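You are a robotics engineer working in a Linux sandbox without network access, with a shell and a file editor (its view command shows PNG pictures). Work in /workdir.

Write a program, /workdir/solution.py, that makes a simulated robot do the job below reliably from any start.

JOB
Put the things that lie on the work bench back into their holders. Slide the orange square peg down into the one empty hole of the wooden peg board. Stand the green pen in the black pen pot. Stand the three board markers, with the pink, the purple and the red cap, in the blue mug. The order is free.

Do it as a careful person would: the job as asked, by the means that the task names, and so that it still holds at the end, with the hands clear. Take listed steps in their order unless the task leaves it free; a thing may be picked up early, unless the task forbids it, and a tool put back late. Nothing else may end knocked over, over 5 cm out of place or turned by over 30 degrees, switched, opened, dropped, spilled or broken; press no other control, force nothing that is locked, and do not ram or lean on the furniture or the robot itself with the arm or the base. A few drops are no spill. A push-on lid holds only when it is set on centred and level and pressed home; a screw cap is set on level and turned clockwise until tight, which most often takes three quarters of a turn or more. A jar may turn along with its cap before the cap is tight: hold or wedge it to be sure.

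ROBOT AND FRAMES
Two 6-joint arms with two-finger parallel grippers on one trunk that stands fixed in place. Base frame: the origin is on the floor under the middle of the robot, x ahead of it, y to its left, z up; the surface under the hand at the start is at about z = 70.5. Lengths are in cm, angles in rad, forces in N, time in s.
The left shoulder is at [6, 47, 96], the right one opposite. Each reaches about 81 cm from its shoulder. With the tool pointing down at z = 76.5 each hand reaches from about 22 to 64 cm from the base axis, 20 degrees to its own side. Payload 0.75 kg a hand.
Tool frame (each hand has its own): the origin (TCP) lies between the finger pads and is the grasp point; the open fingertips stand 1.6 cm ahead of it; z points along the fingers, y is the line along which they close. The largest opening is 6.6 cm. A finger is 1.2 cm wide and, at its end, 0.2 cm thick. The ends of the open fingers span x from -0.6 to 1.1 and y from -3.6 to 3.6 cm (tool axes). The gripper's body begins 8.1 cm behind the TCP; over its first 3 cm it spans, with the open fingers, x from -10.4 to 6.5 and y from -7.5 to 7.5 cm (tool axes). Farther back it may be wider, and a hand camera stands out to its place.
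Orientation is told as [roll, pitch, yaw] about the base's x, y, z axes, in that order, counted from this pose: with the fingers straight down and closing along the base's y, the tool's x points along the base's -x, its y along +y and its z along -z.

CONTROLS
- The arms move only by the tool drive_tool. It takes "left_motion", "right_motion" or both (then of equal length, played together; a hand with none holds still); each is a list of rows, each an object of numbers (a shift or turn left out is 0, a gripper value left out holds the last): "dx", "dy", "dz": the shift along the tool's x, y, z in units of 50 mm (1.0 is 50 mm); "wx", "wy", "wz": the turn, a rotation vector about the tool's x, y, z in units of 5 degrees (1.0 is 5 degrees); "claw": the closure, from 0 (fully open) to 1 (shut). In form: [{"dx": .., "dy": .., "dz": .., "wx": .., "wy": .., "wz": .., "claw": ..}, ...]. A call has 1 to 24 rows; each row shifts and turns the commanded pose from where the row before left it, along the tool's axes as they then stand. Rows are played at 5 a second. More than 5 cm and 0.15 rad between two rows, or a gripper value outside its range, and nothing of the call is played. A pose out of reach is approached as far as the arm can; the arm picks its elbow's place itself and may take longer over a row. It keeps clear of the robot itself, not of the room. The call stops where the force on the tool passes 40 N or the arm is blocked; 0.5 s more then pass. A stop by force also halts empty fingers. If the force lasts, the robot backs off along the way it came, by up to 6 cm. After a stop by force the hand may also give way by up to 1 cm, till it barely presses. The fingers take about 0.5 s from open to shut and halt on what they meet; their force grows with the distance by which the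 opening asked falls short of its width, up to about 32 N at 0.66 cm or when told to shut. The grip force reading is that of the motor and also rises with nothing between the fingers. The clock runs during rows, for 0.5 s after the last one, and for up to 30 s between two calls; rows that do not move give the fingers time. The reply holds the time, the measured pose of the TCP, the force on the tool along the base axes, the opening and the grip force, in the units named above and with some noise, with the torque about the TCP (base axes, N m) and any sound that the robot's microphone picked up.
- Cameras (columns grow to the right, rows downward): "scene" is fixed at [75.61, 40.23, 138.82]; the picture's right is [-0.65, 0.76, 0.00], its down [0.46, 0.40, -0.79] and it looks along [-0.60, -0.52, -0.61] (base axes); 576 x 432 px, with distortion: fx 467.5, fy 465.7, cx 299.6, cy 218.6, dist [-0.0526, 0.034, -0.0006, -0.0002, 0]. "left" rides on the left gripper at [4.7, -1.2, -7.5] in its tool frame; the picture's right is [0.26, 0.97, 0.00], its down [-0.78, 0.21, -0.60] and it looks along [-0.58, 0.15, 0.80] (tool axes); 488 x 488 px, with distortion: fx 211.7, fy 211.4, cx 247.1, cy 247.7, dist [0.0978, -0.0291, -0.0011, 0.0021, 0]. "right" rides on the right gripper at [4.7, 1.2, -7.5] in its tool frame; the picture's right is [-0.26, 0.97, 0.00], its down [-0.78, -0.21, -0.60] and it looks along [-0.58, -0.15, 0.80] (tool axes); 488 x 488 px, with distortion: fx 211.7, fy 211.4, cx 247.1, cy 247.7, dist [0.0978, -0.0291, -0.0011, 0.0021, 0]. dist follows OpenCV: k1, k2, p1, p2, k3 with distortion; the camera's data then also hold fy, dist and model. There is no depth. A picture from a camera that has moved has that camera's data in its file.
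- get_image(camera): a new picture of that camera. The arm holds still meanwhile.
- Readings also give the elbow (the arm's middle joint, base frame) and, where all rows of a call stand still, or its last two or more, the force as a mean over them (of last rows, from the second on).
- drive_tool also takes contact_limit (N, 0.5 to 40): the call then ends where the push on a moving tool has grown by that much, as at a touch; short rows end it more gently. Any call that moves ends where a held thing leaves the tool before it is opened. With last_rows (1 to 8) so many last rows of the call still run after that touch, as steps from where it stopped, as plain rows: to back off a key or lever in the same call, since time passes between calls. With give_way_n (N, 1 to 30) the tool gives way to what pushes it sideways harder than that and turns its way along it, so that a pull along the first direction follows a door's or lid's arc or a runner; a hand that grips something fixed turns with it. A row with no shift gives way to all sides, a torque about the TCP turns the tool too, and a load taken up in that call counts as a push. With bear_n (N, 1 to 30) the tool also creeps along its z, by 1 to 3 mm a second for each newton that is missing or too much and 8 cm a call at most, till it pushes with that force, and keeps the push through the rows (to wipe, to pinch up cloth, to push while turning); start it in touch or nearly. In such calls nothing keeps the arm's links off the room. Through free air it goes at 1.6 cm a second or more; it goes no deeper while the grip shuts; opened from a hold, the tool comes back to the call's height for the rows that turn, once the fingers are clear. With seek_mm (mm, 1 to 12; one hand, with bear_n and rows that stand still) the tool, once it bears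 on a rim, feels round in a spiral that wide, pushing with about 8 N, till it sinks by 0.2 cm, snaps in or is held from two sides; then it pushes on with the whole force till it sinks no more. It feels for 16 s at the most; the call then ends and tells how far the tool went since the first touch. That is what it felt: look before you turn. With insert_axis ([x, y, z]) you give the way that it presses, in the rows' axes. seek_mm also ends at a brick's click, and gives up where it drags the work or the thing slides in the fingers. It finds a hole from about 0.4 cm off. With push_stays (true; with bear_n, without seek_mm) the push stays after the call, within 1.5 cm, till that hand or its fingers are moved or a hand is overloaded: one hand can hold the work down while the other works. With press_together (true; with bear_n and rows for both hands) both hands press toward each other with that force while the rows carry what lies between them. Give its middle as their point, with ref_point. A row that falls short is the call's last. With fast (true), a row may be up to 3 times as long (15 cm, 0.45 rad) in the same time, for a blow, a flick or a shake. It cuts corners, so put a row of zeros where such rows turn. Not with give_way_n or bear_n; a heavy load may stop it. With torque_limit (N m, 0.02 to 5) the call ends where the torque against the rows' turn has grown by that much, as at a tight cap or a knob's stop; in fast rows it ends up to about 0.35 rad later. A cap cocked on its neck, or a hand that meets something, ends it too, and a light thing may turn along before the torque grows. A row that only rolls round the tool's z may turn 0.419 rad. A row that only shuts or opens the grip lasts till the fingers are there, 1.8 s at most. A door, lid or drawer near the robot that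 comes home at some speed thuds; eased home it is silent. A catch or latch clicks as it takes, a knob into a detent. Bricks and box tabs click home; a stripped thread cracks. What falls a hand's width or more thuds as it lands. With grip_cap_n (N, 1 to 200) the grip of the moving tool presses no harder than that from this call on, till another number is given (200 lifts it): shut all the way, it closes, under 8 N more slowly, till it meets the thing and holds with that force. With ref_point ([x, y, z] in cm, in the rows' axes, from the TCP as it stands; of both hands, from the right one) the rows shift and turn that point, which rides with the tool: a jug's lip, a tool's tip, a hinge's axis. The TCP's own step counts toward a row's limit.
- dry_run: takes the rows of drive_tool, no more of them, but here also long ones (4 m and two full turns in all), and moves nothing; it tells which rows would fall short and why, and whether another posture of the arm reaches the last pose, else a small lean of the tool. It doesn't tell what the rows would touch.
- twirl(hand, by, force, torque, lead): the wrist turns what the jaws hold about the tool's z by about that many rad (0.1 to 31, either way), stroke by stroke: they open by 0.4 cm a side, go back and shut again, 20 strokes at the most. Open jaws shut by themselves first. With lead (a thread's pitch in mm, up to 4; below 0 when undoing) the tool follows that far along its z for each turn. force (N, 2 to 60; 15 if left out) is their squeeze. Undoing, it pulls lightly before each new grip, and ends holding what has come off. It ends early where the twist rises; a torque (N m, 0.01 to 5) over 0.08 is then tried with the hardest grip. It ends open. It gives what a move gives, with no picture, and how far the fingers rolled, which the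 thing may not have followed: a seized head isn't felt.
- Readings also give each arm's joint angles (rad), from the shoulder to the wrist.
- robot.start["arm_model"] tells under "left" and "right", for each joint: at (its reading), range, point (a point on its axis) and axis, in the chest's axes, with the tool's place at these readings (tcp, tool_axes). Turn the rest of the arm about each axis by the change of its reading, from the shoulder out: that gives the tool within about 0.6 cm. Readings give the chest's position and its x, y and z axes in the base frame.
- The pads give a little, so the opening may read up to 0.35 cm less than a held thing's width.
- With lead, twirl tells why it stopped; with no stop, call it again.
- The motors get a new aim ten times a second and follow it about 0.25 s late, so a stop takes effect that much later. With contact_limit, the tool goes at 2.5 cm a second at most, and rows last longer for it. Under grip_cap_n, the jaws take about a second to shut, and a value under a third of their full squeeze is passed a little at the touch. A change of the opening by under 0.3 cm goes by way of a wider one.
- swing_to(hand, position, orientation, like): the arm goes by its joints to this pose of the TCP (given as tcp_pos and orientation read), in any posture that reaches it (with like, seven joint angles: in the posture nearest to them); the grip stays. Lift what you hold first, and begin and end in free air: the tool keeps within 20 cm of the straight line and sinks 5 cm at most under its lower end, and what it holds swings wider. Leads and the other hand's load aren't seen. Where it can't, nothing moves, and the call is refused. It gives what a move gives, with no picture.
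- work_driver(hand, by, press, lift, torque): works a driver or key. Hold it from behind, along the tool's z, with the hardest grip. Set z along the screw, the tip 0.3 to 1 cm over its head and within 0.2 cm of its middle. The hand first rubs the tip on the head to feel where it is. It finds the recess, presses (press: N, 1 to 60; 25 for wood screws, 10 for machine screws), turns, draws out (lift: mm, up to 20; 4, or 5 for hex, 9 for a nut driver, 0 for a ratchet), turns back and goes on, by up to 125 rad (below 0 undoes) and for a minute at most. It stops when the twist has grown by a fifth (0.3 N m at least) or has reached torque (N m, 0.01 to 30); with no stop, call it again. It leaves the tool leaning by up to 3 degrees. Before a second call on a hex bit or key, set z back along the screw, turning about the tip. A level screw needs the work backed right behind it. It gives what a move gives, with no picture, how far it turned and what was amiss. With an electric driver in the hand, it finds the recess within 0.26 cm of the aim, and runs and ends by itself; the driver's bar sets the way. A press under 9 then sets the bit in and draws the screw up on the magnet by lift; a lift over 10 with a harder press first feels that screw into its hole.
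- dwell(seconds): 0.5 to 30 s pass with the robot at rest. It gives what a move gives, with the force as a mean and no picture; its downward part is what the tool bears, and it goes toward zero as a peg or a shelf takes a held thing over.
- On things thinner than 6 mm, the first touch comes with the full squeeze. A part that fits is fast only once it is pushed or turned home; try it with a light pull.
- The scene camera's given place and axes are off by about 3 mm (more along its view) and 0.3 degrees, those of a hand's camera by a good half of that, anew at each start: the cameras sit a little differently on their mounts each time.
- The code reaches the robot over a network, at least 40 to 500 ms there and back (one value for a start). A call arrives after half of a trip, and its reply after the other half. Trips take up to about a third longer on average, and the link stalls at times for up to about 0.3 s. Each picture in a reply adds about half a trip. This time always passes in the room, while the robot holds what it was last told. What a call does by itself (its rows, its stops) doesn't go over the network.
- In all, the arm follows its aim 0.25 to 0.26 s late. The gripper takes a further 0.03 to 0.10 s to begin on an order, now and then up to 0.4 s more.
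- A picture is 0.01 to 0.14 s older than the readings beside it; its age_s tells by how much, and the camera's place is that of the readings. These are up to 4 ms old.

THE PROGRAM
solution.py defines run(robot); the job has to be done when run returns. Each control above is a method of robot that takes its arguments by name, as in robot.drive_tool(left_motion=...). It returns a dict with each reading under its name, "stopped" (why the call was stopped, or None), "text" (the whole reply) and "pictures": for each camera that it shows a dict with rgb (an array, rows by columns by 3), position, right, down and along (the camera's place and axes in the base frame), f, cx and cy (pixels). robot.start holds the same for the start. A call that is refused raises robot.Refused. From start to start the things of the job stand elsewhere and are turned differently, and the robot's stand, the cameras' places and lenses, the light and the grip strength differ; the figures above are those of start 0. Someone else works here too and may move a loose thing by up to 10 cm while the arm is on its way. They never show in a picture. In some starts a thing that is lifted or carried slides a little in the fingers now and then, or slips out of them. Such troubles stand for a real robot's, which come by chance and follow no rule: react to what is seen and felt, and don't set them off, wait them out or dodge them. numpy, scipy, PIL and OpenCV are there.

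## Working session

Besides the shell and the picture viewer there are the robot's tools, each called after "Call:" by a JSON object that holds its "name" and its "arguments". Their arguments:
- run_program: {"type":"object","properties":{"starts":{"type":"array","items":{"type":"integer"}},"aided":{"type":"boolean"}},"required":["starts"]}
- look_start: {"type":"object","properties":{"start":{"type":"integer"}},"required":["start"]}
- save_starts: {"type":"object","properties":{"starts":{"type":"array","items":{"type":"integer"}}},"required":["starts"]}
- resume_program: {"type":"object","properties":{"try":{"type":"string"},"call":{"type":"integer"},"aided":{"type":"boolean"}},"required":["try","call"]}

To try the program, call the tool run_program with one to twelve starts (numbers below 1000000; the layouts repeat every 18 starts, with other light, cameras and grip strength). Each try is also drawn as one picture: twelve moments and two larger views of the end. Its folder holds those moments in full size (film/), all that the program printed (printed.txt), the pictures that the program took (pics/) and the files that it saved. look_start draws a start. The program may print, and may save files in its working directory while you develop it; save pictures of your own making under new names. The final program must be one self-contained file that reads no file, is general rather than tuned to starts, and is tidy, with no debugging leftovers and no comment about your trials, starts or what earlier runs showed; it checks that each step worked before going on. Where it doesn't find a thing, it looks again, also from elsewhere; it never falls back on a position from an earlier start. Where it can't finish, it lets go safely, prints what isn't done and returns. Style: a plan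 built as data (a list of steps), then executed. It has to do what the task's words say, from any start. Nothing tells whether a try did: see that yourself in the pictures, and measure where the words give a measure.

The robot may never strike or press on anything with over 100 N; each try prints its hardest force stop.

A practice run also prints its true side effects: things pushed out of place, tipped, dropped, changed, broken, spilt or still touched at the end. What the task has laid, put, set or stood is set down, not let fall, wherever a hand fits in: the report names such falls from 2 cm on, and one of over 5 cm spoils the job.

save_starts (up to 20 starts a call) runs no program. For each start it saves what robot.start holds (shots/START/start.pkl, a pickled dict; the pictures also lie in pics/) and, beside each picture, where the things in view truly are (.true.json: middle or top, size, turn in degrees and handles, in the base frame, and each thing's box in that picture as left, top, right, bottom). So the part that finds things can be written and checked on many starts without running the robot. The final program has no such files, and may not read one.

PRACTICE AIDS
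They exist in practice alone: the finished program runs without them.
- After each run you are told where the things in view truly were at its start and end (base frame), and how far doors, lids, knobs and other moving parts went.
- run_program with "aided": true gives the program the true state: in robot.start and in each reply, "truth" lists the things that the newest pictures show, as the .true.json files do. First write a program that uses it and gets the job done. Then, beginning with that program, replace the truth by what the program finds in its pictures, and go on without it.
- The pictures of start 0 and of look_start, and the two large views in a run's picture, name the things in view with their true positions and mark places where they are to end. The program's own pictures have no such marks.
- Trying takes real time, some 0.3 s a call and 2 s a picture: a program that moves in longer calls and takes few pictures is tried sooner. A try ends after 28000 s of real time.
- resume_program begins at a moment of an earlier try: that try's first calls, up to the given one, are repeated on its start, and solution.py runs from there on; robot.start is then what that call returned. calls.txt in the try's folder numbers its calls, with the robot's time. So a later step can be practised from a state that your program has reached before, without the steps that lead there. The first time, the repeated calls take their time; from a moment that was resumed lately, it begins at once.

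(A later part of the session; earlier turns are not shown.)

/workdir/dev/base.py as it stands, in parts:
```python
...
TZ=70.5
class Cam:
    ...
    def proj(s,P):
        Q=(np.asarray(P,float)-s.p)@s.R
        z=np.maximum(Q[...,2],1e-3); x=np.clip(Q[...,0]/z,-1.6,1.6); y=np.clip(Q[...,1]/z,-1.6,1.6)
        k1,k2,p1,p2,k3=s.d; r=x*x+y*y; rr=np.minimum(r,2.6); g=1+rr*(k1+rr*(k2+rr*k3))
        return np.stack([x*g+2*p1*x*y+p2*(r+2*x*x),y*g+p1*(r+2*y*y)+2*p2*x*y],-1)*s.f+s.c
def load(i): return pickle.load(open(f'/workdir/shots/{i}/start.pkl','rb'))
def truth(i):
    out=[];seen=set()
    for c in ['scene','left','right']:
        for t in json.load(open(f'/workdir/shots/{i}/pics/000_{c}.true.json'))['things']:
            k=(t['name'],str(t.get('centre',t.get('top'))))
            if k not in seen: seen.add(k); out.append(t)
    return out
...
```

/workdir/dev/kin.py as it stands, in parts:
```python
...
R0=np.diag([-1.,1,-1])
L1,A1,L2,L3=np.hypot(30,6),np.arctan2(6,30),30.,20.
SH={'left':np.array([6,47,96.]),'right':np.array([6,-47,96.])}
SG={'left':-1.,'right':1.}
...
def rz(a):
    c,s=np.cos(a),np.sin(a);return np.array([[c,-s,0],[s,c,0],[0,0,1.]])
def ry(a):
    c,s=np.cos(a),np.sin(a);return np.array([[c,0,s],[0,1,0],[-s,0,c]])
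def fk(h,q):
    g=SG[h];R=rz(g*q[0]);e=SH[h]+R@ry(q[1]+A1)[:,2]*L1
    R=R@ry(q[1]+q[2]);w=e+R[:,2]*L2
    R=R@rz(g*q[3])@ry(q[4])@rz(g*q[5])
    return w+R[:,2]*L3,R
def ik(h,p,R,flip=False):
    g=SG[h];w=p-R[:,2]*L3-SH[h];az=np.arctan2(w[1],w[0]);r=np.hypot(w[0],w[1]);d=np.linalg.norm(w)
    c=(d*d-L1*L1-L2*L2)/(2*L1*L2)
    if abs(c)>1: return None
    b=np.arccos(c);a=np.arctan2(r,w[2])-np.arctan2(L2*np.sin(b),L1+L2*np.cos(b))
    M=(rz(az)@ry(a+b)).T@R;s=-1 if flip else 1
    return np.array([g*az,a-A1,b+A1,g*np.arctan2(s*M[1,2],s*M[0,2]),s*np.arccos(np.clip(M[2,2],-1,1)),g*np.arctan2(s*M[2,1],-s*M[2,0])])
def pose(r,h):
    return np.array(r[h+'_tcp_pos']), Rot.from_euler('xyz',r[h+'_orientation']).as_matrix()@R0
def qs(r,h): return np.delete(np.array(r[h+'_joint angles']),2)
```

```bash
cd /workdir; cat > dev/reg.py <<'E'
from base import *
import copy
RES=0.15; X0,Y0=12.,-57.; NX,NY=440,760
GX,GY=np.meshgrid(X0+RES*np.arange(NX),Y0+RES*np.arange(NY),indexing='ij')
def blur(a,s): return cv2.GaussianBlur(a,(0,0),s)
def chroma(rgb):
    l=np.log(rgb.astype(np.float32)+6)
    return l[...,0]-l[...,1], l[...,1]-l[...,2], (l[...,0]+l[...,1])/2
def wood(rgb):
    a,b,l=chroma(blur(rgb.astype(np.float32),1.0))
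    c=(a>0.2)&(b>0.15)&(a<0.9)&(b<0.9)&(l>3.5)
    ma,mb=np.median(a[c]),np.median(b[c])
    m=(a>ma*0.55)&(a<ma*1.6)&(b>mb*0.45)&(b<mb*1.65)
    return cv2.erode(cv2.morphologyEx(m.astype(np.uint8),cv2.MORPH_CLOSE,np.ones((3,3))),np.ones((5,5)),borderValue=0)
def flat(cam,m=None,far=45):
    P=np.stack([GX,GY,GX*0+TZ],-1); d=P-cam.p; rng=np.linalg.norm(d,axis=-1)
    uv=cam.proj(P).astype(np.float32)
    l=chroma(cam.rgb)[2]; m=wood(cam.rgb) if m is None else m
    px=RES*cam.f[0]/rng
    v=cv2.remap(l,uv[...,0],uv[...,1],cv2.INTER_LINEAR)
    if px.max()>1.5:
        v=np.where(px>1.8,cv2.remap(blur(l,1.2),uv[...,0],uv[...,1],cv2.INTER_LINEAR),v)
    ok=(cv2.remap(m,uv[...,0],uv[...,1],cv2.INTER_NEAREST)>0)&(d@cam.R[:,2]>0.4*rng)&(rng*rng/(cam.p[2]-TZ)/cam.f[0]<0.55)
    return v,ok
def band(v,ok,s):
    w=ok.astype(np.float32); s=s/RES
    w1=blur(w,s);w2=blur(w,3*s)
    f=blur(v*w,s)/(w1+1e-4)-blur(v*w,3*s)/(w2+1e-4)
    w=w*(w1>0.85)
    e=np.sqrt(blur(f*f*w,8*s)/(blur(w,8*s)+1e-4))
    return (f/(e+0.008)*w).astype(np.float32),w.astype(np.float32)
SC=(0.45,0.18)
class Map:
    def __init__(s,cam):
        v,ok=flat(cam); s.lv=[]
        for sc in SC:
            f,w=band(v,ok,sc); gx,gy=np.gradient(f,RES)
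            s.lv.append(np.dstack([f,gx,gy,cv2.erode(w,np.ones((3,3)))]))
    def look(s,k,X,Y):
        sh=X.shape
        u=((Y-Y0)/RES).astype(np.float32).reshape(-1,sh[-1]);v=((X-X0)/RES).astype(np.float32).reshape(-1,sh[-1])
        return cv2.remap(s.lv[k],u,v,cv2.INTER_LINEAR).reshape(sh+(4,))
    def samples(s,cam,fl,k,n):
        f,w=band(*fl,SC[k]); i=np.flatnonzero(w.ravel()>0)
        i=i[np.random.default_rng(0).permutation(len(i))[:n]]
        P=np.stack([GX.ravel()[i],GY.ravel()[i],np.full(len(i),TZ)],-1)
        return (P-cam.p)@cam.R,f.ravel()[i]
    def refine(s,k,V,f,p,R,p0,R0,it):
        for _ in range(it):
            d=V@R.T; d=d*((TZ-p[2])/np.minimum(d[:,2],-1e-3))[:,None]; X=p+d
            m=s.look(k,X[:,0],X[:,1]); ok=m[:,3]>0.99
            r=f-m[:,0]; w=ok/(1+(r/1.0)**2)
            g=np.stack([m[:,1],m[:,2],-(m[:,1]*d[:,0]+m[:,2]*d[:,1])/d[:,2]],-1)
            J=np.hstack([g,np.cross(d,g)])
            W=np.diag([1/1.0**2]*3+[1/0.1**2]*3)*10
            e=np.r_[p0-p,Rot.from_matrix(R0@R.T).as_rotvec()]
            H=(J.T*w)@J
            x=np.linalg.solve(H+W,(J.T*w)@r+W@e)*1.5
            p=p+x[:3];R=Rot.from_rotvec(x[3:]).as_matrix()@R
            if np.abs(x[:3]).max()<0.002 and np.abs(x[3:]).max()<1e-4: break
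        c=np.sum(f*m[:,0]*ok)/np.sqrt(np.sum(f*f*ok)*np.sum(m[:,0]**2*ok)+1e-9)
        return p,R,c,ok.mean(),H
    def locate(s,cam,span=8,verbose=False):
        m=wood(cam.rgb); fl=flat(cam,m); V,f=s.samples(cam,fl,0,3000)
        g=np.radians(np.arange(-span,span+.1,1.0)); gz=np.radians(np.arange(-span,span+.1,2.0))
        Rs=Rot.from_rotvec(np.stack(np.meshgrid(g,g,gz),-1).reshape(-1,3)).as_matrix().astype(np.float32)
        d=(V[:700]@cam.R.T).astype(np.float32)
        D=np.einsum('kij,nj->ikn',Rs,d,optimize=True); t=(TZ-cam.p[2])/np.minimum(D[2],-1e-3)
        mm=s.look(0,cam.p[0]+D[0]*t,cam.p[1]+D[1]*t)[...,0]
        sc=mm@f[:700]/np.sqrt((mm*mm).sum(1)+30)
        best=[]
        for i in np.argsort(-sc)[:6]:
            best.append(s.refine(0,V,f,cam.p,Rs[i]@cam.R,cam.p,cam.R,12))
        p,R,c,_,_=max(best,key=lambda b:b[2]*b[3]**.5)
        c2=copy.copy(cam);c2.p,c2.R=p,R
        fl=flat(c2,m)
        V,f=s.samples(c2,fl,0,6000); p,R,c0,_,_=s.refine(0,V,f,p,R,cam.p,cam.R,10)
        V,f=s.samples(c2,fl,1,20000); p,R,c1,ov,H=s.refine(1,V,f,p,R,cam.p,cam.R,20)
        c2.p,c2.R=p,R
        return c2,(c,c0,c1,ov,len(f))
E
cat > dev/t1.py <<'E'
from reg import *; from kin import *; import time
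np.set_printoptions(precision=2,suppress=True,linewidth=200)
for i in range(18):
    s=load(i); M=Map(Cam(s['pictures']['scene']))
    for h in SH:
        c=Cam(s['pictures'][h]); t=time.time(); c2,q=M.locate(c)
        print(i,h[0],c2.p-c.p,np.degrees(Rot.from_matrix(c2.R@c.R.T).as_rotvec()),np.array(q),round(time.time()-t,2))
E
cd dev; python3 t1.py
```

```text
0 l [-0.88  0.17  1.39] [-1.34  3.07 -1.5 ] [    0.71     0.75     0.83     0.42 20000.  ] 1.12
0 r [-0.7  -1.55  0.87] [-0.88 -0.44  5.19] [    0.74     0.73     0.77     0.65 20000.  ] 0.8
1 l [-0.23  0.72 -0.15] [-0.1  -0.54 -0.7 ] [    0.72     0.71     0.79     0.7  20000.  ] 0.78
1 r [0.18 0.34 0.22] [ 0.2   1.43 -1.33] [    0.87     0.89     0.91     0.65 20000.  ] 0.85
2 l [ 0.19 -0.27 -0.11] [-2.92 -1.92  2.66] [    0.68     0.7      0.72     0.57 20000.  ] 0.84
2 r [ 0.18 -0.7   0.39] [2.58 1.33 5.97] [    0.7      0.7      0.78     0.83 20000.  ] 0.74
3 l [0.95 0.24 0.13] [ 0.38  2.64 -0.61] [    0.82     0.83     0.84     0.5  20000.  ] 0.6
3 r [ 0.85 -1.3   0.32] [ 1.46  3.69 -0.7 ] [    0.82     0.82     0.81     0.72 20000.  ] 0.65
4 l [-0.01 -0.24  0.93] [-2.49  3.06  0.55] [    0.8      0.8      0.84     0.46 20000.  ] 0.53
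4 r [ 0.18 -0.87  1.07] [-1.77  0.21 -1.76] [    0.82     0.81     0.8      0.78 20000.  ] 0.79
5 l [ 0.83  0.28 -0.29] [ 2.41 -0.33  0.6 ] [    0.74     0.78     0.8      0.75 20000.  ] 0.85
5 r [ 0.64 -0.82  0.57] [1.31 3.47 2.43] [    0.85     0.85     0.88     0.57 20000.  ] 0.76
6 l [-1.   -1.17  0.37] [-1.06 -0.2   3.24] [    0.82     0.83     0.88     0.49 20000.  ] 0.66
6 r [-0.89 -0.74  0.54] [-2.39 -2.22  3.03] [    0.85     0.83     0.87     0.74 20000.  ] 0.65
7 l [ 0.19 -0.24 -0.24] [ 0.94 -0.93  0.05] [    0.83     0.82     0.84     0.85 20000.  ] 0.59
7 r [0.55 0.12 0.16] [-1.    0.83 -3.09] [    0.89     0.89     0.88     0.78 20000.  ] 0.63
8 l [-0.33 -0.37  0.24] [-2.29 -1.19  2.15] [    0.79     0.79     0.82     0.83 20000.  ] 0.65
8 r [0.27 0.04 0.31] [-1.21  0.06 -1.5 ] [    0.87     0.87     0.89     0.69 20000.  ] 0.6
9 l [-0.23 -0.76 -0.02] [ 2.97 -0.34 -1.98] [    0.81     0.82     0.85     0.8  20000.  ] 0.55
9 r [-0.26 -0.49 -0.5 ] [-2.56 -2.9   2.87] [    0.85     0.86     0.91     0.47 20000.  ] 0.54
10 l [-0.56 -0.29 -0.07] [-1.65 -0.52 -0.  ] [    0.85     0.86     0.87     0.91 20000.  ] 0.7
10 r [0.11 0.1  0.14] [-0.66  0.78  0.67] [    0.92     0.91     0.9      0.85 20000.  ] 0.68
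11 l [-0.83  0.06  0.29] [0.44 0.85 0.04] [    0.79     0.8      0.85     0.62 20000.  ] 0.69
11 r [-0.79 -0.16  1.11] [ 1.7   1.51 -3.99] [    0.75     0.72     0.77     0.79 20000.  ] 0.72
12 l [0.4  0.69 0.25] [ 0.35  0.57 -4.49] [    0.78     0.79     0.84     0.9  20000.  ] 0.63
12 r [0.53 0.39 0.02] [ 0.34 -1.39 -1.89] [    0.85     0.79     0.85     0.77 20000.  ] 0.73
13 l [-0.32 -0.18  0.06] [-1.71 -0.23 -1.64] [    0.86     0.84     0.88     0.65 20000.  ] 1.01
13 r [ 0.53 -1.14  0.88] [2.4  5.69 1.19] [    0.89     0.82     0.78     0.79 20000.  ] 0.66
14 l [-0.43 -0.21  0.65] [-2.78  1.61  2.46] [    0.72     0.72     0.8      0.56 20000.  ] 0.65
14 r [-0.76 -0.2   0.56] [-0.55 -1.04 -0.26] [    0.76     0.75     0.81     0.76 20000.  ] 0.64
15 l [-0.46 -1.21 -0.78] [ 0.92 -4.63 -1.12] [    0.84     0.83     0.87     0.66 20000.  ] 0.65
15 r [ 0.31 -0.73  0.09] [-0.98  1.33  0.57] [    0.89     0.89     0.9      0.74 20000.  ] 0.79
16 l [ 0.48  0.33 -0.01] [0.46 0.48 1.89] [    0.84     0.85     0.88     0.84 20000.  ] 0.73
16 r [ 0.56  0.64 -0.47] [-0.6  -1.16 -1.98] [    0.8      0.78     0.78     0.82 20000.  ] 0.76
17 l [ 0.26 -1.04 -0.95] [ 1.3  -4.23  0.77] [    0.77     0.75     0.81     0.86 20000.  ] 0.78
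17 r [ 0.94 -0.57 -0.44] [-0.88  0.27  5.06] [    0.9      0.89     0.9      0.6  20000.  ] 0.78
```

```bash
cd /workdir/dev; cat > t2.py <<'E'
from reg import *; from kin import *; import time
np.set_printoptions(precision=2,suppress=True,linewidth=200)
for st in (3,7):
    D=pickle.load(open(f'../runs/003_start{st}/log.pkl','rb'));L=D['log']
    M=None;out=[];last={}
    for e in L:
        if e['tag']!='pic': last[e['h']]=e; continue
        h=e['h']
        if h=='scene': M=Map(Cam(e['pic'])); continue
        c=Cam(e['pic']); c2,q=M.locate(c)
        p,R=pose(e['r'],h); dR=c2.R@c.R.T; pt=c2.p+dR@(p-c.p); Rt=dR@R
        qq=qs(e['r'],h); qt=ik(h,pt,Rt)
        out.append(dict(h=h,p=p,R=R,pt=pt,Rt=Rt,q=qq,qc=last[h]['qc'],quality=q,cp=c.p,cR=c.R,tp=c2.p,tR=c2.R))
        if st==3: print(st,h[0],last[h]['tag'][:3],pt-p,np.degrees(Rot.from_matrix(dR).as_rotvec()),'dq',np.round((qt-qq)*1000),'q-qc',np.round((qq-last[h]['qc'])*1000),'%.2f %.2f'%(q[2],q[3]))
    pickle.dump(out,open(f'err{st}.pkl','wb'))
E
python3 t2.py
```

```text
3 l big [0.78 0.21 0.  ] [ 0.45  2.81 -0.14] dq [-29.  33. -56.  33.  60. -44.] q-qc [-4. -8.  7.  0.  4. -5.] 0.80 0.53
3 l sma [ 0.79  0.28 -0.02] [ 0.69  2.7  -0.09] dq [-29.  29. -52.  31.  60. -41.] q-qc [-1. -1.  2. -1.  8.  0.] 0.79 0.53
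3 l sma [0.73 0.2  0.02] [ 0.35  2.77 -0.15] dq [-28.  32. -53.  32.  60. -41.] q-qc [ -1.  28. -10.   1.  -7.   2.] 0.80 0.52
3 l sma [ 0.78  0.24 -0.06] [ 0.66  2.78 -0.02] dq [-29.  34. -56.  35.  62. -41.] q-qc [  1.  29. -11.   0.   6.  -1.] 0.78 0.53
3 l sma [ 0.8   0.29 -0.06] [ 0.46  2.66 -0.14] dq [-30.  30. -50.  33.  55. -45.] q-qc [ 3. 28. -3. -4. -3.  8.] 0.79 0.53
3 l big [ 1.5   0.59 -0.28] [1.59 1.56 1.23] dq [-41.  19. -38.  66.  45. -78.] q-qc [ -1.  28. -14.  -2.  15.   9.] 0.52 0.66
3 l big [ 1.25  0.46 -0.27] [1.46 1.95 1.65] dq [-25.  34. -68.  57.  64. -60.] q-qc [  1. -10.   8.   8.  -2.  -9.] 0.72 0.28
3 l sma [ 1.31  0.49 -0.36] [1.35 1.81 1.5 ] dq [-26.  34. -65.  55.  56. -57.] q-qc [  3.  -7.  -9. -11.  -4.   6.] 0.73 0.29
3 l sma [ 1.27  0.43 -0.4 ] [1.47 1.92 1.66] dq [-24.  39. -73.  54.  63. -56.] q-qc [-5. 27.  7.  2. -2. -5.] 0.67 0.24
3 l sma [-0.01 -0.4   0.43] [2.34 2.94 4.88] dq [  12.   46. -123.   62.  159.   -5.] q-qc [ -3.  -2. -11.  -1.   3.   6.] 0.20 0.34
3 l sma [ 1.45  0.54 -0.23] [1.32 2.43 1.46] dq [-33.  34. -74.  74.  62. -80.] q-qc [ -7.  -8. -14.   4.  -1.  -4.] 0.63 0.35
3 l big [ 1.42  0.34 -0.18] [1.26 2.11 1.5 ] dq [-29.  36. -77.  69.  63. -74.] q-qc [ 4. 13.  3. -2.  5.  7.] 0.72 0.62
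3 l big [ 1.19  0.55 -0.47] [1.32 2.23 1.34] dq [-28.  32. -60.  64.  53. -69.] q-qc [ 1. 11. -2. -9.  2.  8.] 0.56 0.30
3 l big [ 0.92  0.11 -0.46] [0.71 2.54 0.74] dq [ -21.   71. -139.   55.   87.  -66.] q-qc [-3. -4. -1. -1.  0.  3.] 0.74 0.49
3 l big [ 1.11  0.51 -0.21] [1.22 0.48 2.33] dq [-22.  31. -50.  32.  33. -36.] q-qc [  3.  23. -11.   5.   3.  -9.] 0.70 0.35
3 l sma [ 1.08  0.42 -0.29] [1.49 0.5  2.26] dq [-19.  37. -51.  27.  36. -34.] q-qc [-4. 21.  6.  3.  1. -9.] 0.72 0.36
3 l sma [ 1.16  0.52 -0.16] [1.16 0.33 2.28] dq [-22.  30. -48.  27.  31. -32.] q-qc [  1. -13.  -7.  -7.   0.   3.] 0.73 0.37
3 l sma [ 1.08  0.51 -0.18] [1.31 0.23 2.36] dq [-19.  32. -47.  25.  36. -29.] q-qc [-4. 21. -7.  0.  1.  2.] 0.73 0.35
3 l sma [ 1.08  0.48 -0.21] [1.2  0.45 2.27] dq [-21.  31. -47.  28.  31. -32.] q-qc [ 2.  7.  3.  9.  1. -0.] 0.72 0.35
3 l big [ 0.41 -0.07 -0.2 ] [0.51 2.54 0.3 ] dq [-22.  33. -39.  30.  45. -32.] q-qc [  0.  20. -13.   0.  -3. -11.] 0.93 0.55
3 l big [ 1.04  0.5  -0.11] [1.45 2.42 0.59] dq [-30.  28. -59.  37.  62. -49.] q-qc [-2. -6.  5. -1.  3.  2.] 0.69 0.68
3 r big [ 0.64 -1.56  0.01] [ 1.19  3.5  -2.83] dq [-57. -13.  22.  63.  14. -31.] q-qc [-5. -8.  5.  3. 11. -7.] 0.80 0.68
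3 r sma [ 0.67 -1.45 -0.02] [ 1.22  3.46 -2.92] dq [-55.  -8.  16.  65.  18. -28.] q-qc [ 3. 17. -1.  2.  5.  7.] 0.79 0.68
3 r sma [ 0.64 -1.42  0.01] [ 1.23  3.22 -2.71] dq [-55. -10.  18.  59.  12. -31.] q-qc [  6.  29. -11.  -7.  -3.  -0.] 0.82 0.69
3 r sma [ 0.72 -1.49  0.03] [ 1.2   3.48 -2.82] dq [-60. -12.  20.  65.  14. -32.] q-qc [  1.  11. -16.  -8.   3.   2.] 0.81 0.66
3 r sma [ 0.68 -1.53 -0.05] [ 1.    3.46 -3.18] dq [-57. -10.  18.  61.  15. -27.] q-qc [-4. -4. -9.  5.  6.  3.] 0.82 0.67
3 r big [ 1.51 -2.08 -0.35] [-0.19  2.66 -4.63] dq [-59. -14.  23.  68.  11. -25.] q-qc [ -3.  28. -17.  -1.  19.   3.] 0.73 0.72
3 r big [ 1.24 -2.29 -0.49] [ 0.59  3.02 -3.99] dq [-54. -10.  15.  69.  12. -24.] q-qc [  4. -10.  10.   3.  -0.  -6.] 0.77 0.38
3 r sma [ 1.21 -2.37 -0.4 ] [ 0.86  3.08 -3.79] dq [-56. -13.  17.  76.  10. -32.] q-qc [ 4. 22. -1. -0.  6.  1.] 0.78 0.38
3 r sma [ 1.33 -2.4  -0.29] [ 0.68  3.   -3.97] dq [-59. -12.  14.  79.  13. -38.] q-qc [  2. -10.  -9.  -5.   4.  -4.] 0.79 0.40
3 r sma [ 1.29 -2.33 -0.44] [ 0.77  2.94 -3.9 ] dq [-55. -10.  15.  68.   9. -24.] q-qc [ -3.  26. -11.  -5.   0.   4.] 0.77 0.37
3 r sma [ 1.31 -2.41 -0.39] [ 0.61  3.18 -4.  ] dq [-57. -14.  18.  80.   9. -37.] q-qc [ 2. 29.  6.  4.  8. -3.] 0.74 0.38
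3 r big [ 1.09 -2.52 -0.66] [ 0.28  3.22 -3.79] dq [-55. -12.  24.  73.  10. -32.] q-qc [ 4. 14. -2.  3.  5. -5.] 0.84 0.70
3 r big [ 1.1  -2.17 -0.54] [ 1.04  3.16 -3.66] dq [-54. -12.  22.  77.  -1. -29.] q-qc [ 1. 13. -6. -0.  7. 13.] 0.75 0.29
3 r big [ 0.7  -2.02 -0.92] [ 1.05  3.87 -2.29] dq [-45. -26.  52.  70. -11. -13.] q-qc [ -5.   3. -10.   3.  11.  -0.] 0.67 0.43
3 r big [ 0.46 -2.96 -0.82] [ 0.59  2.35 -5.04] dq [-60.  -8.  21.  52.  -2.  -7.] q-qc [  5.  21. -13.  19.   5. -12.] 0.84 0.67
3 r sma [ 0.46 -3.05 -0.95] [ 0.56  2.45 -4.95] dq [-60. -10.  26.  53.  -5.  -9.] q-qc [-4. 21.  8. 10. -3. -5.] 0.87 0.64
3 r sma [ 0.39 -2.96 -0.84] [ 0.58  2.37 -4.97] dq [-60. -10.  23.  54.  -3.  -9.] q-qc [ 5. -5.  9.  4. -3.  0.] 0.86 0.67
3 r sma [ 0.31 -2.93 -0.87] [ 0.56  2.38 -5.03] dq [-60.  -8.  23.  51.  -5.  -7.] q-qc [-1. 23.  4.  9.  4.  1.] 0.85 0.68
3 r sma [ 0.37 -2.97 -0.91] [ 0.61  2.41 -4.97] dq [-59.  -8.  23.  53.  -4.  -8.] q-qc [ 3. 12.  8. 11. -0. -6.] 0.84 0.64
3 r big [ 0.14 -1.49 -0.03] [ 1.22  3.14 -3.43] dq [-66. -15.  21.  63.  19. -42.] q-qc [ 4. 16. -7.  2. -0.  0.] 0.92 0.85
3 r big [ 0.98 -1.87 -0.46] [ 0.07  3.66 -3.22] dq [-52. -14.  27.  64.  10. -18.] q-qc [-2. -6.  4.  2.  5.  7.] 0.73 0.77
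```

```bash
cd /workdir/dev; cat > t3.py <<'E'
from base import *; from kin import *
from scipy.optimize import least_squares
np.set_printoptions(precision=3,suppress=True,linewidth=200)
def grav(h,q):
    # levers (m) of the hand about joints 2,3,5,4
    g=SG[h];R=rz(g*q[0]);ax=R[:,1];e=SH[h]+R@ry(q[1]+A1)[:,2]*L1
    R=R@ry(q[1]+q[2]);w=e+R[:,2]*L2;a4=g*R[:,2];R=R@rz(g*q[3]);a5=R[:,1];R=R@ry(q[4]);c=w+R[:,2]*10
    f=np.array([0,0,-1.]);t=lambda o,a,c:np.cross(c-o,f)@a/100
    return np.array([0,t(SH[h],ax,c),t(e,ax,c),t(w,a4,c),t(w,a5,c),0])
for st in (3,7):
    O=[o for o in pickle.load(open(f'err{st}.pkl','rb')) if o['quality'][2]>0.66 and o['quality'][3]>0.3]
    for use in ('', 'w','wm','wmg','wmgb'):
        def res(x,prior=True):
            out=[]
            for o in O:
                k=0 if o['h']=='left' else 1
                q=ik(o['h'],o['p'],o['R'])
                q=q+x[6*k:6*k+6]+x[30:36]*grav(o['h'],q)+x[36:42]*np.tanh((o['qc']-o['q']+np.array([0,9,-4,0,3,0])*1e-3)/0.005)
                p,R=fk(o['h'],q); m=x[18+6*k:24+6*k]
                cp=p+R@(o['R'].T@(o['cp']-o['p'])+m[:3]); cR=R@Rot.from_rotvec(m[3:]).as_matrix()@o['R'].T@o['cR']
                W=Rot.from_rotvec(x[15:18]).as_matrix(); c0=np.array([40,0,70.5])
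                cp=W@(cp-c0)+c0+x[12:15]; cR=W@cR
                out.append(np.r_[cp-o['tp'],Rot.from_matrix(cR@o['tR'].T).as_rotvec()*20])
            out=np.array(out)
            if not prior: return out
            s=np.r_[[.05]*12,np.array([.5]*3+[.005]*3)*(1 if 'w' in use else 1e-4),np.array(([.15]*3+[.003]*3)*2)*(1 if 'm' in use else 1e-4),[.1 if 'g' in use else 1e-6]*6,[.01 if 'b' in use else 1e-6]*6]
            return np.r_[out.ravel()/0.08,x/s]
        x=least_squares(res,np.zeros(42),x_scale=0.01).x
        r=res(x,False); print(st,use,len(O),'rms',np.sqrt((r**2).mean(0)))
    print(x.reshape(-1,6))
E
python3 t3.py
```

```text
3  34 rms [0.172 0.204 0.169 0.138 0.139 0.098]
3 w 34 rms [0.133 0.123 0.113 0.055 0.061 0.06 ]
3 wm 34 rms [0.05  0.056 0.062 0.043 0.057 0.044]
3 wmg 34 rms [0.049 0.055 0.059 0.046 0.054 0.044]
3 wmgb 34 rms [0.048 0.055 0.059 0.045 0.052 0.044]
[[-0.017 -0.017  0.012  0.029  0.041 -0.024]
 [-0.026 -0.022  0.02   0.072  0.02  -0.009]
 [ 1.118 -1.062 -0.365 -0.005 -0.001 -0.006]
 [-0.073  0.2   -0.094 -0.002  0.002 -0.   ]
 [-0.215 -0.015  0.104  0.002 -0.003 -0.   ]
 [ 0.     0.01  -0.008  0.02  -0.003 -0.   ]
 [ 0.    -0.    -0.    -0.    -0.001 -0.001]]
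7  40 rms [0.079 0.171 0.056 0.071 0.058 0.067]
7 w 40 rms [0.063 0.15  0.057 0.045 0.048 0.053]
7 wm 40 rms [0.04  0.054 0.059 0.023 0.031 0.02 ]
7 wmg 40 rms [0.038 0.049 0.055 0.025 0.027 0.019]
7 wmgb 40 rms [0.038 0.048 0.055 0.025 0.027 0.019]
[[ 0.013 -0.008  0.011 -0.022  0.007  0.01 ]
 [-0.006 -0.015  0.018  0.004  0.019  0.051]
 [ 0.375 -0.019 -0.145 -0.003  0.001  0.005]
 [-0.023 -0.196  0.132 -0.003 -0.002  0.   ]
 [ 0.013  0.049  0.08   0.001  0.     0.   ]
 [ 0.     0.024 -0.064 -0.029  0.024  0.   ]
 [ 0.    -0.    -0.     0.     0.     0.   ]]
```

```bash
cd /workdir
cd dev; python3 - <<'E'
from base import *; from kin import *
np.set_printoptions(precision=2,suppress=True,linewidth=200)
L=pickle.load(open('../runs/003_start7/log.pkl','rb'))['log']
v=[]
for e in L:
    if e['tag']=='pic' and e['h']=='left':
        c=Cam(e['pic']);p,R=pose(e['r'],'left');v.append(np.r_[R.T@(c.p-p),Rot.from_matrix(R.T@c.R).as_rotvec()*100])
v=np.array(v);print(v.mean(0),v.std(0))
def ray(c,uv):
    n=cv2.undistortPoints(np.array([[uv]],float),np.array([[c.f[0],0,c.c[0]],[0,c.f[1],c.c[1]],[0,0,1]]),c.d)[0,0]
    d=c.R@np.r_[n,1];return d/np.linalg.norm(d)
def tri(obs):
    A=np.zeros((3,3));b=np.zeros(3)
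    for i,uv in obs:
        c=Cam(load(i)['pictures']['scene']);d=ray(c,uv);M=np.eye(3)-np.outer(d,d);A+=M;b+=M@c.p
    return np.linalg.solve(A,b)
print('top corner',tri([(0,(152,122)),(1,(15,327)),(3,(105,100)),(13,(139,95)),(12,(17,330)),(9,(11,347))]))
print('low corner',tri([(0,(155,146)),(1,(25,342)),(3,(108,125)),(13,(143,117)),(12,(27,343)),(9,(25,366))]))
E
```

```text
[  4.72  -1.28  -7.6  -54.35 -41.87 126.59] [0.07 0.11 0.04 0.12 0.19 0.19]
top corner [ 18.67 -59.54  85.1 ]
low corner [ 18.38 -60.36  78.57]
```

```bash
cd /workdir; (cat dev/kin.py; cat <<'E'
import pickle
def run(robot):
    log=[]; r=robot.start
    def ori(az,tilt,roll): return rz(az)@ry(np.pi-tilt)@rz(roll)
    def swing(h,p,R):
        nonlocal r
        q=ik(h,np.array(p,float),R)
        r=robot.swing_to(hand=h,position=[float(v) for v in p],orientation=[float(v) for v in Rot.from_matrix(R@R0).as_euler('xyz')],like=[float(v) for v in np.insert(q,2,0)])
        print(r['t'],r['stopped'],np.round(qs(r,h)-q,3))
    def pic(c,tag=''):
        log.append(dict(tag=tag,h=c,r=r,pic=robot.get_image(camera=c)['pictures'][c]))
    for h in SH: swing(h,[14,-SG[h]*26,102],ori(SG[h]*1.2,0,0))
    pic('scene','map')
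    h='left'
    v=np.array(r['left_tcp_pos'])
    c=robot.start['pictures']['scene']['position']
    p=np.array([52,12,97.]); d=p-c; az=np.arctan2(d[1],d[0]); el=np.arctan2(-d[2],np.hypot(d[0],d[1]))
    # tool z perpendicular to the view
    z=np.array([-np.sin(az),np.cos(az),0]); z=z*np.sign(z@(p-SH[h])); d/=np.linalg.norm(d)
    for claw in (0,0.5,1):
        r=robot.drive_tool(left_motion=[{'claw':claw}])
        for k,x in enumerate((d,np.cross(z,d),-d)):
            if claw and k==1: continue
            R=np.array([x,np.cross(z,x),z]).T
            try: swing(h,p,R)
            except robot.Refused as e: print(e); continue
            pic('scene',(claw,k))
    for claw in (0,0.25,0.5,0.75,1):
        r=robot.drive_tool(left_motion=[{'claw':claw}]); print(claw,r['left_grip_width'],r['left_gripper_force'])
    swing(h,[40,10,92],ori(0,0,0)); pic('left')
    for x in (30,27,25,23,21,19):
        for z in (72,):
            for t in (0,0.3,0.6):
                p0,Ra=pose(r,h); R=ori(0,t,0); rows=[]
                for p1,R1 in ((np.array([38,5,z]),R),(np.array([x,5,z]),R)):
                    rows.append(dict(zip(('dx','dy','dz','wx','wy','wz'),map(float,np.r_[Ra.T@(p1-p0)/5,Rot.from_matrix(Ra.T@R1).as_rotvec()/np.radians(5)])))); p0,Ra=p1,R1
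                print(x,z,t,robot.dry_run(left_motion=rows)['text'][:130])
    pickle.dump(dict(log=log,start=robot.start),open('log.pkl','wb'))
E
) > solution.py
```

```text
(no output)
```

Call:
{"name": "run_program", "arguments": {"starts": [0]}}

```text
start 0: the program ran to its end; ended at 39 s after 45 calls; force stops 0; side effects: none; picture: runs/004_start0/film.png
truly, at the start (base frame, cm): square peg middle [41.6, -5.1, 74.2], turned -45.0 degrees; left peg hole top [52.0, 1.5, 71.3], turned -90.0 degrees; pen middle [30.3, 14.4, 71.0], turned -96.0 degrees; pen pot middle [41.0, 15.5, 75.4], turned -115.0 degrees; board marker middle [31.9, -15.1, 71.4], turned -90.0 degrees; mug middle [33.7, -24.0, 75.2], turned -15.0 degrees; board marker middle [29.6, 0.9, 71.4], turned -90.0 degrees; board marker middle [38.6, -1.1, 71.4], turned -90.0 degrees; marker cap middle [35.5, 0.9, 71.4], turned -90.0 degrees; marker cap middle [37.8, -15.1, 71.4], turned -90.0 degrees; marker cap middle [44.5, -1.1, 71.4], turned -90.0 degrees; square peg middle [52.0, -9.5, 75.0], turned -90.0 degrees; square peg middle [52.0, -4.0, 75.0], turned -90.0 degrees; peg board middle [52.0, -4.0, 72.2], turned -90.0 degrees; kitchen scale middle [55.0, 37.0, 71.4], turned -90.0 degrees
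truly, at the end (base frame, cm): square peg middle [41.6, -5.1, 74.2], turned -45.0 degrees; left peg hole top [52.0, 1.5, 71.3], turned -90.0 degrees; pen middle [30.3, 14.4, 71.0], turned -96.0 degrees; pen pot middle [41.0, 15.5, 75.4], turned -115.0 degrees; board marker middle [31.9, -15.1, 71.4], turned -90.0 degrees; mug middle [33.7, -24.0, 75.2], turned -15.0 degrees; board marker middle [29.6, 0.9, 71.4], turned -90.0 degrees; board marker middle [38.6, -1.1, 71.4], turned -90.0 degrees; marker cap middle [35.5, 0.9, 71.4], turned -90.0 degrees; marker cap middle [44.5, -1.1, 71.4], turned -90.0 degrees; square peg middle [52.0, -4.0, 75.0], turned -90.0 degrees; peg board middle [52.0, -4.0, 72.2], turned -90.0 degrees; square peg middle [52.0, -9.5, 75.0], turned -90.0 degrees; kitchen scale tare button middle [46.4, 31.5, 72.4], slid to -0.0 (shut 0.0, open 0.2); marker cap middle [37.8, -15.1, 71.4], turned -90.0 degrees; kitchen scale middle [55.0, 37.0, 71.4], turned -90.0 degrees
truly, parts that move: kitchen scale tare button slides from 0 (shut) to 2 (open) mm: -0 at the start, -0 to -0 on the way, -0 at the end
1.8 None [-0.003  0.028 -0.005  0.     0.003  0.005]
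3.5 None [-0.006  0.024 -0.002 -0.002  0.002 -0.002]
8.5 None [ 0.004  0.003  0.012  0.001 -0.003 -0.001]
12.8 None [ 0.002  0.008  0.007  0.001 -0.004 -0.006]
14.8 None [ 0.002  0.008  0.007 -0.003 -0.004  0.002]
18.8 None [ 0.001  0.01   0.005 -0.006 -0.004  0.015]
22.0 None [ 0.001  0.01   0.003 -0.001 -0.001 -0.009]
26.1 None [ 0.001  0.012  0.003 -0.003 -0.004  0.006]
29.2 None [ 0.001  0.012  0.003 -0.004 -0.003 -0.003]
0 6.61 0.1
0.25 4.98 0.0
0.5 3.27 0.1
0.75 1.66 0.0
1 0.02 25.2
38.4 None [-0.004  0.008  0.01   0.003 -0.001 -0.002]
30 72 0 every row is in reach
30 72 0.3 every row is in reach
30 72 0.6 every row is in reach
27 72 0 every row is in reach
27 72 0.3 every row is in reach
27 72 0.6 left hand would fall short: row 2 (row 2: the arm would meet the robot's body; short by 2.8 cm and 0.0 rad; no clear posture reach
25 72 0 every row is in reach
25 72 0.3 left hand would fall short: row 2 (row 2: the arm would meet the robot's body; short by 1.1 cm and 0.0 rad; no clear posture reach
25 72 0.6 left hand would fall short: row 2 (row 2: the arm would meet the robot's body; short by 4.7 cm and 0.0 rad; no clear posture reach
23 72 0 left hand would fall short: row 2 (row 2: the arm would meet the robot's body; short by 1.0 cm and 0.0 rad; no clear posture reach
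23 72 0.3 left hand would fall short: row 2 (row 2: the arm would meet the robot's body; short by 3.2 cm and 0.0 rad; no clear posture reach
23 72 0.6 left hand would fall short: row 2 (row 2: the arm would meet the robot's body; short by 6.7 cm and 0.0 rad; no clear posture reach
21 72 0 left hand would fall short: row 2 (row 2: the arm would meet the robot's body; short by 3.0 cm and 0.0 rad; no clear posture reach
21 72 0.3 left hand would fall short: row 2 (row 2: the arm would meet the robot's body; short by 5.2 cm and 0.0 rad; no clear posture reach
21 72 0.6 left hand would fall short: row 2 (row 2: the arm would meet the robot's body; short by 8.8 cm and 0.0 rad; no clear posture reach
19 72 0 left hand would fall short: row 2 (row 2: the arm would meet the robot's body; short by 5.1 cm and 0.0 rad; no clear posture reach
19 72 0.3 left hand would fall short: row 2 (row 2: the arm would meet the robot's body; short by 7.2 cm and 0.0 rad; no clear posture reach
19 72 0.6 left hand would fall short: row 2 (row 2: the arm would meet the robot's body; short by 10.7 cm and 0.0 rad; no clear posture reac
```

```bash
cd /workdir/dev; cat > t4.py <<'E'
from reg import *; from kin import *
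D=pickle.load(open('../runs/004_start0/log.pkl','rb'));L=D['log']
M=Map(Cam(L[0]['pic']))
obs=[]
for r,p in ((D['start'],D['start']['pictures']['left']),(L[-1]['r'],L[-1]['pic'])):
    c=Cam(p);c2,q=M.locate(c);p,R=pose(r,'left');dR=c2.R@c.R.T;obs.append(ik('left',c2.p+dR@(p-c.p),dR@R)-qs(r,'left'))
dq=np.mean(obs,0);print(obs)
tiles=[]
for e in L[1:-1]:
    if e['tag'] in ((0,2),(1,2),(0.5,2)) and e['tag']!=(0.5,2): continue
    c=Cam(e['pic']);p,R=fk('left',qs(e['r'],'left')+dq)
    ax=0 if e['tag'][1]==1 else 1
    Z,U=np.meshgrid(np.arange(-26,4,0.05),np.arange(-12,12,0.05))
    P=p+Z[...,None]*R[:,2]+U[...,None]*R[:,ax]
    uv=c.proj(P).astype(np.float32);im=cv2.remap(c.rgb,uv[...,0],uv[...,1],cv2.INTER_CUBIC)
    im=(255*(im/255.)**0.55).astype(np.uint8)
    for z in range(-26,4,2):
        for u in range(-12,12,2): cv2.circle(im,(int((z+26)*20),int((u+12)*20)),3 if z==0 or u==0 else 1,(0,255,0),-1)
    cv2.putText(im,str(e['tag'])+'xy'[ax],(5,20),0,0.7,(255,255,0),2);tiles.append(im)
tiles.append(cv2.resize(L[0]['pic']['rgb'],(600,480)))
cv2.imwrite('a.png',np.vstack([np.hstack(tiles[:3]),np.hstack(tiles[3:6])])[...,::-1])
E
python3 t4.py
```

```text
[array([-0.00317562, -0.01531266, -0.01604479,  0.05740245,  0.04556319,
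       -0.03203276]), array([-0.00065477, -0.01654259, -0.0027244 ,  0.05584486,  0.03817784,
       -0.03262541])]
```

View /workdir/dev/a.png

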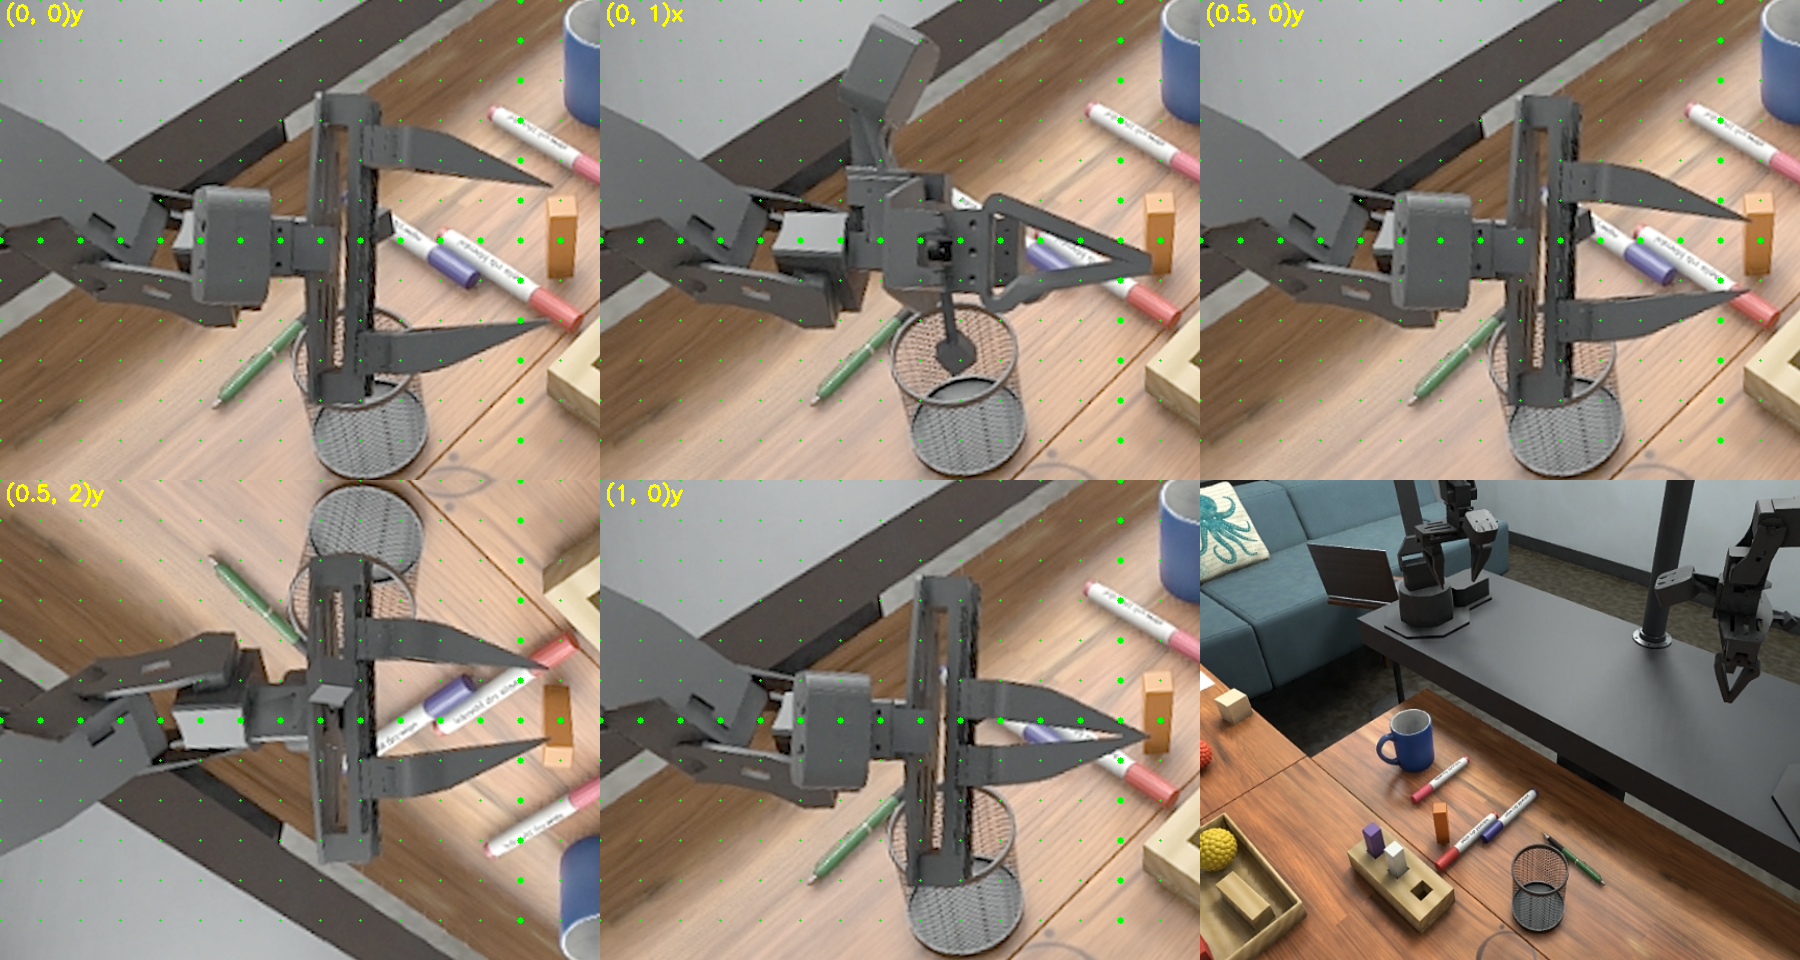

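```bash
cd /workdir
cd dev; cat > t5.py <<'E'
from reg import *
np.set_printoptions(precision=2,suppress=True,linewidth=200)
from collections import defaultdict
S=defaultdict(list);W=[]
for i in range(18):
    s=load(i)
    for cn in ('scene','left','right'):
        rgb=s['pictures'][cn]['rgb']; a,b,l=chroma(blur(rgb.astype(np.float32),0.7)); m=wood(rgb)>0
        w=np.array([np.median(a[m]),np.median(b[m]),np.median(l[m])]);W.append(w)
        if cn=='scene': S['wood lo'].append([np.percentile(v[m],1) for v in (a,b,l)]-w);S['wood hi'].append([np.percentile(v[m],99) for v in (a,b,l)]-w)
        T=json.load(open(f'../shots/{i}/pics/000_{cn}.true.json'))['things']
        by=[t for t in truth(i) if t['name']=='left peg hole'][0]['top'][1]
        for t in T:
            if 'box' not in t: continue
            x0,y0,x1,y1=t['box'];n=t['name']
            if min(x0,y0)<2 or x1>rgb.shape[1]-3 or y1>rgb.shape[0]-3: continue
            if cn!='scene' and y1>178: continue
            if n in('marker cap',): n+=str(round(t['centre'][1]-by))
            if n=='square peg': n+=str(round(t['centre'][1]-by)) if t['centre'][2]>74.6 else 'O'
            u,v=(x0+x1)//2,(y0+y1)//2
            if n=='mug': v=int(y0+0.75*(y1-y0))
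            if n=='pen pot': v=int(y0+0.8*(y1-y0))
            if n=='peg board':
                sub=np.stack([a,b,l],-1)[y0:y1,x0:x1].reshape(-1,3);k=(sub[:,0]<w[0]*.55)&(sub[:,1]>0.25);S[n+cn[0]].append(np.median(sub[k],0)-w);continue
            S[n+('s' if cn=='scene' else 'h')].append(np.array([a[v,u],b[v,u],l[v,u]])-w)
W=np.array(W);print('wood',W.mean(0),W.min(0),W.max(0))
for k in sorted(S):
    v=np.array(S[k]);print(k.ljust(18),len(v),np.median(v,0),'lo',np.percentile(v,8,0),'hi',np.percentile(v,92,0))
E
python3 t5.py
```

```text
wood [0.44 0.45 4.9 ] [0.3  0.28 4.61] [0.51 0.61 5.15]
board markerh      59 [-0.44 -0.44  0.33] lo [-0.45 -0.46  0.15] hi [-0.43 -0.43  0.56]
board markers      54 [-0.39 -0.37  0.45] lo [-0.42 -0.42  0.23] hi [-0.32 -0.27  0.57]
kitchen scale tare buttons 9 [-0.4  -0.4  -0.22] lo [-0.43 -0.42 -0.27] hi [-0.37 -0.34  0.24]
kitchen scales     3 [-0.45 -0.39 -0.12] lo [-0.46 -0.42 -0.16] hi [-0.44 -0.38 -0.04]
marker cap-17h     22 [ 0.47 -0.63  0.1 ] lo [ 0.42 -0.64  0.02] hi [ 0.5  -0.62  0.19]
marker cap-17s     18 [ 0.28 -0.5   0.14] lo [ 0.09 -0.56  0.01] hi [ 0.43 -0.4   0.35]
marker cap-1h      33 [-0.39 -1.11 -0.61] lo [-0.41 -1.13 -0.75] hi [-0.37 -1.06 -0.53]
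marker cap-1s      18 [-0.36 -0.74 -0.34] lo [-0.39 -0.9  -0.67] hi [-0.29 -0.65 -0.16]
marker cap-3h      8 [ 0.64 -0.31 -0.09] lo [ 0.61 -0.32 -0.23] hi [ 0.67 -0.3  -0.01]
marker cap-3s      18 [ 0.44 -0.29 -0.  ] lo [ 0.31 -0.34 -0.17] hi [ 0.57 -0.21  0.16]
mugh               1 [-0.42 -0.39 -0.9 ] lo [-0.42 -0.39 -0.9 ] hi [-0.42 -0.39 -0.9 ]
mugs               18 [-0.55 -0.83 -1.23] lo [-0.78 -0.94 -1.43] hi [-0.38 -0.47 -0.57]
peg boardl         2 [-0.27 -0.08  0.24] lo [-0.28 -0.08  0.22] hi [-0.27 -0.07  0.25]
peg boards         16 [-0.24 -0.06  0.21] lo [-0.27 -0.1   0.14] hi [-0.18  0.01  0.28]
pen poth           2 [-0.08 -0.08 -0.69] lo [-0.14 -0.13 -0.94] hi [-0.03 -0.04 -0.44]
pen pots           17 [-0.36 -0.37 -0.82] lo [-0.4  -0.42 -0.91] hi [-0.31 -0.28 -0.58]
penh               17 [-0.86 -0.02 -0.25] lo [-0.94 -0.12 -0.53] hi [-0.73  0.05 -0.08]
pens               18 [-0.66  0.   -0.34] lo [-0.71 -0.09 -0.68] hi [-0.58  0.11 -0.11]
square peg-11h     2 [-0.09 -0.82 -0.69] lo [-0.1  -0.86 -0.83] hi [-0.07 -0.79 -0.56]
square peg-11s     16 [-0.06 -0.8  -0.8 ] lo [-0.12 -0.89 -0.93] hi [ 0.01 -0.62 -0.36]
square peg-6h      1 [-0.32 -0.27 -0.07] lo [-0.32 -0.27 -0.07] hi [-0.32 -0.27 -0.07]
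square peg-6s      18 [-0.31 -0.27  0.02] lo [-0.38 -0.37 -0.15] hi [-0.23 -0.15  0.31]
square pegOh       18 [ 0.16  0.5  -0.03] lo [ 0.04  0.33 -0.16] hi [0.2  0.61 0.3 ]
square pegOs       18 [ 0.28  0.6  -0.3 ] lo [ 0.22  0.5  -0.5 ] hi [ 0.36  0.7  -0.16]
wood hi            18 [0.1  0.16 0.32] lo [0.07 0.13 0.27] hi [0.15 0.23 0.39]
wood lo            18 [-0.16 -0.18 -1.02] lo [-0.18 -0.2  -1.61] hi [-0.12 -0.13 -0.93]
```

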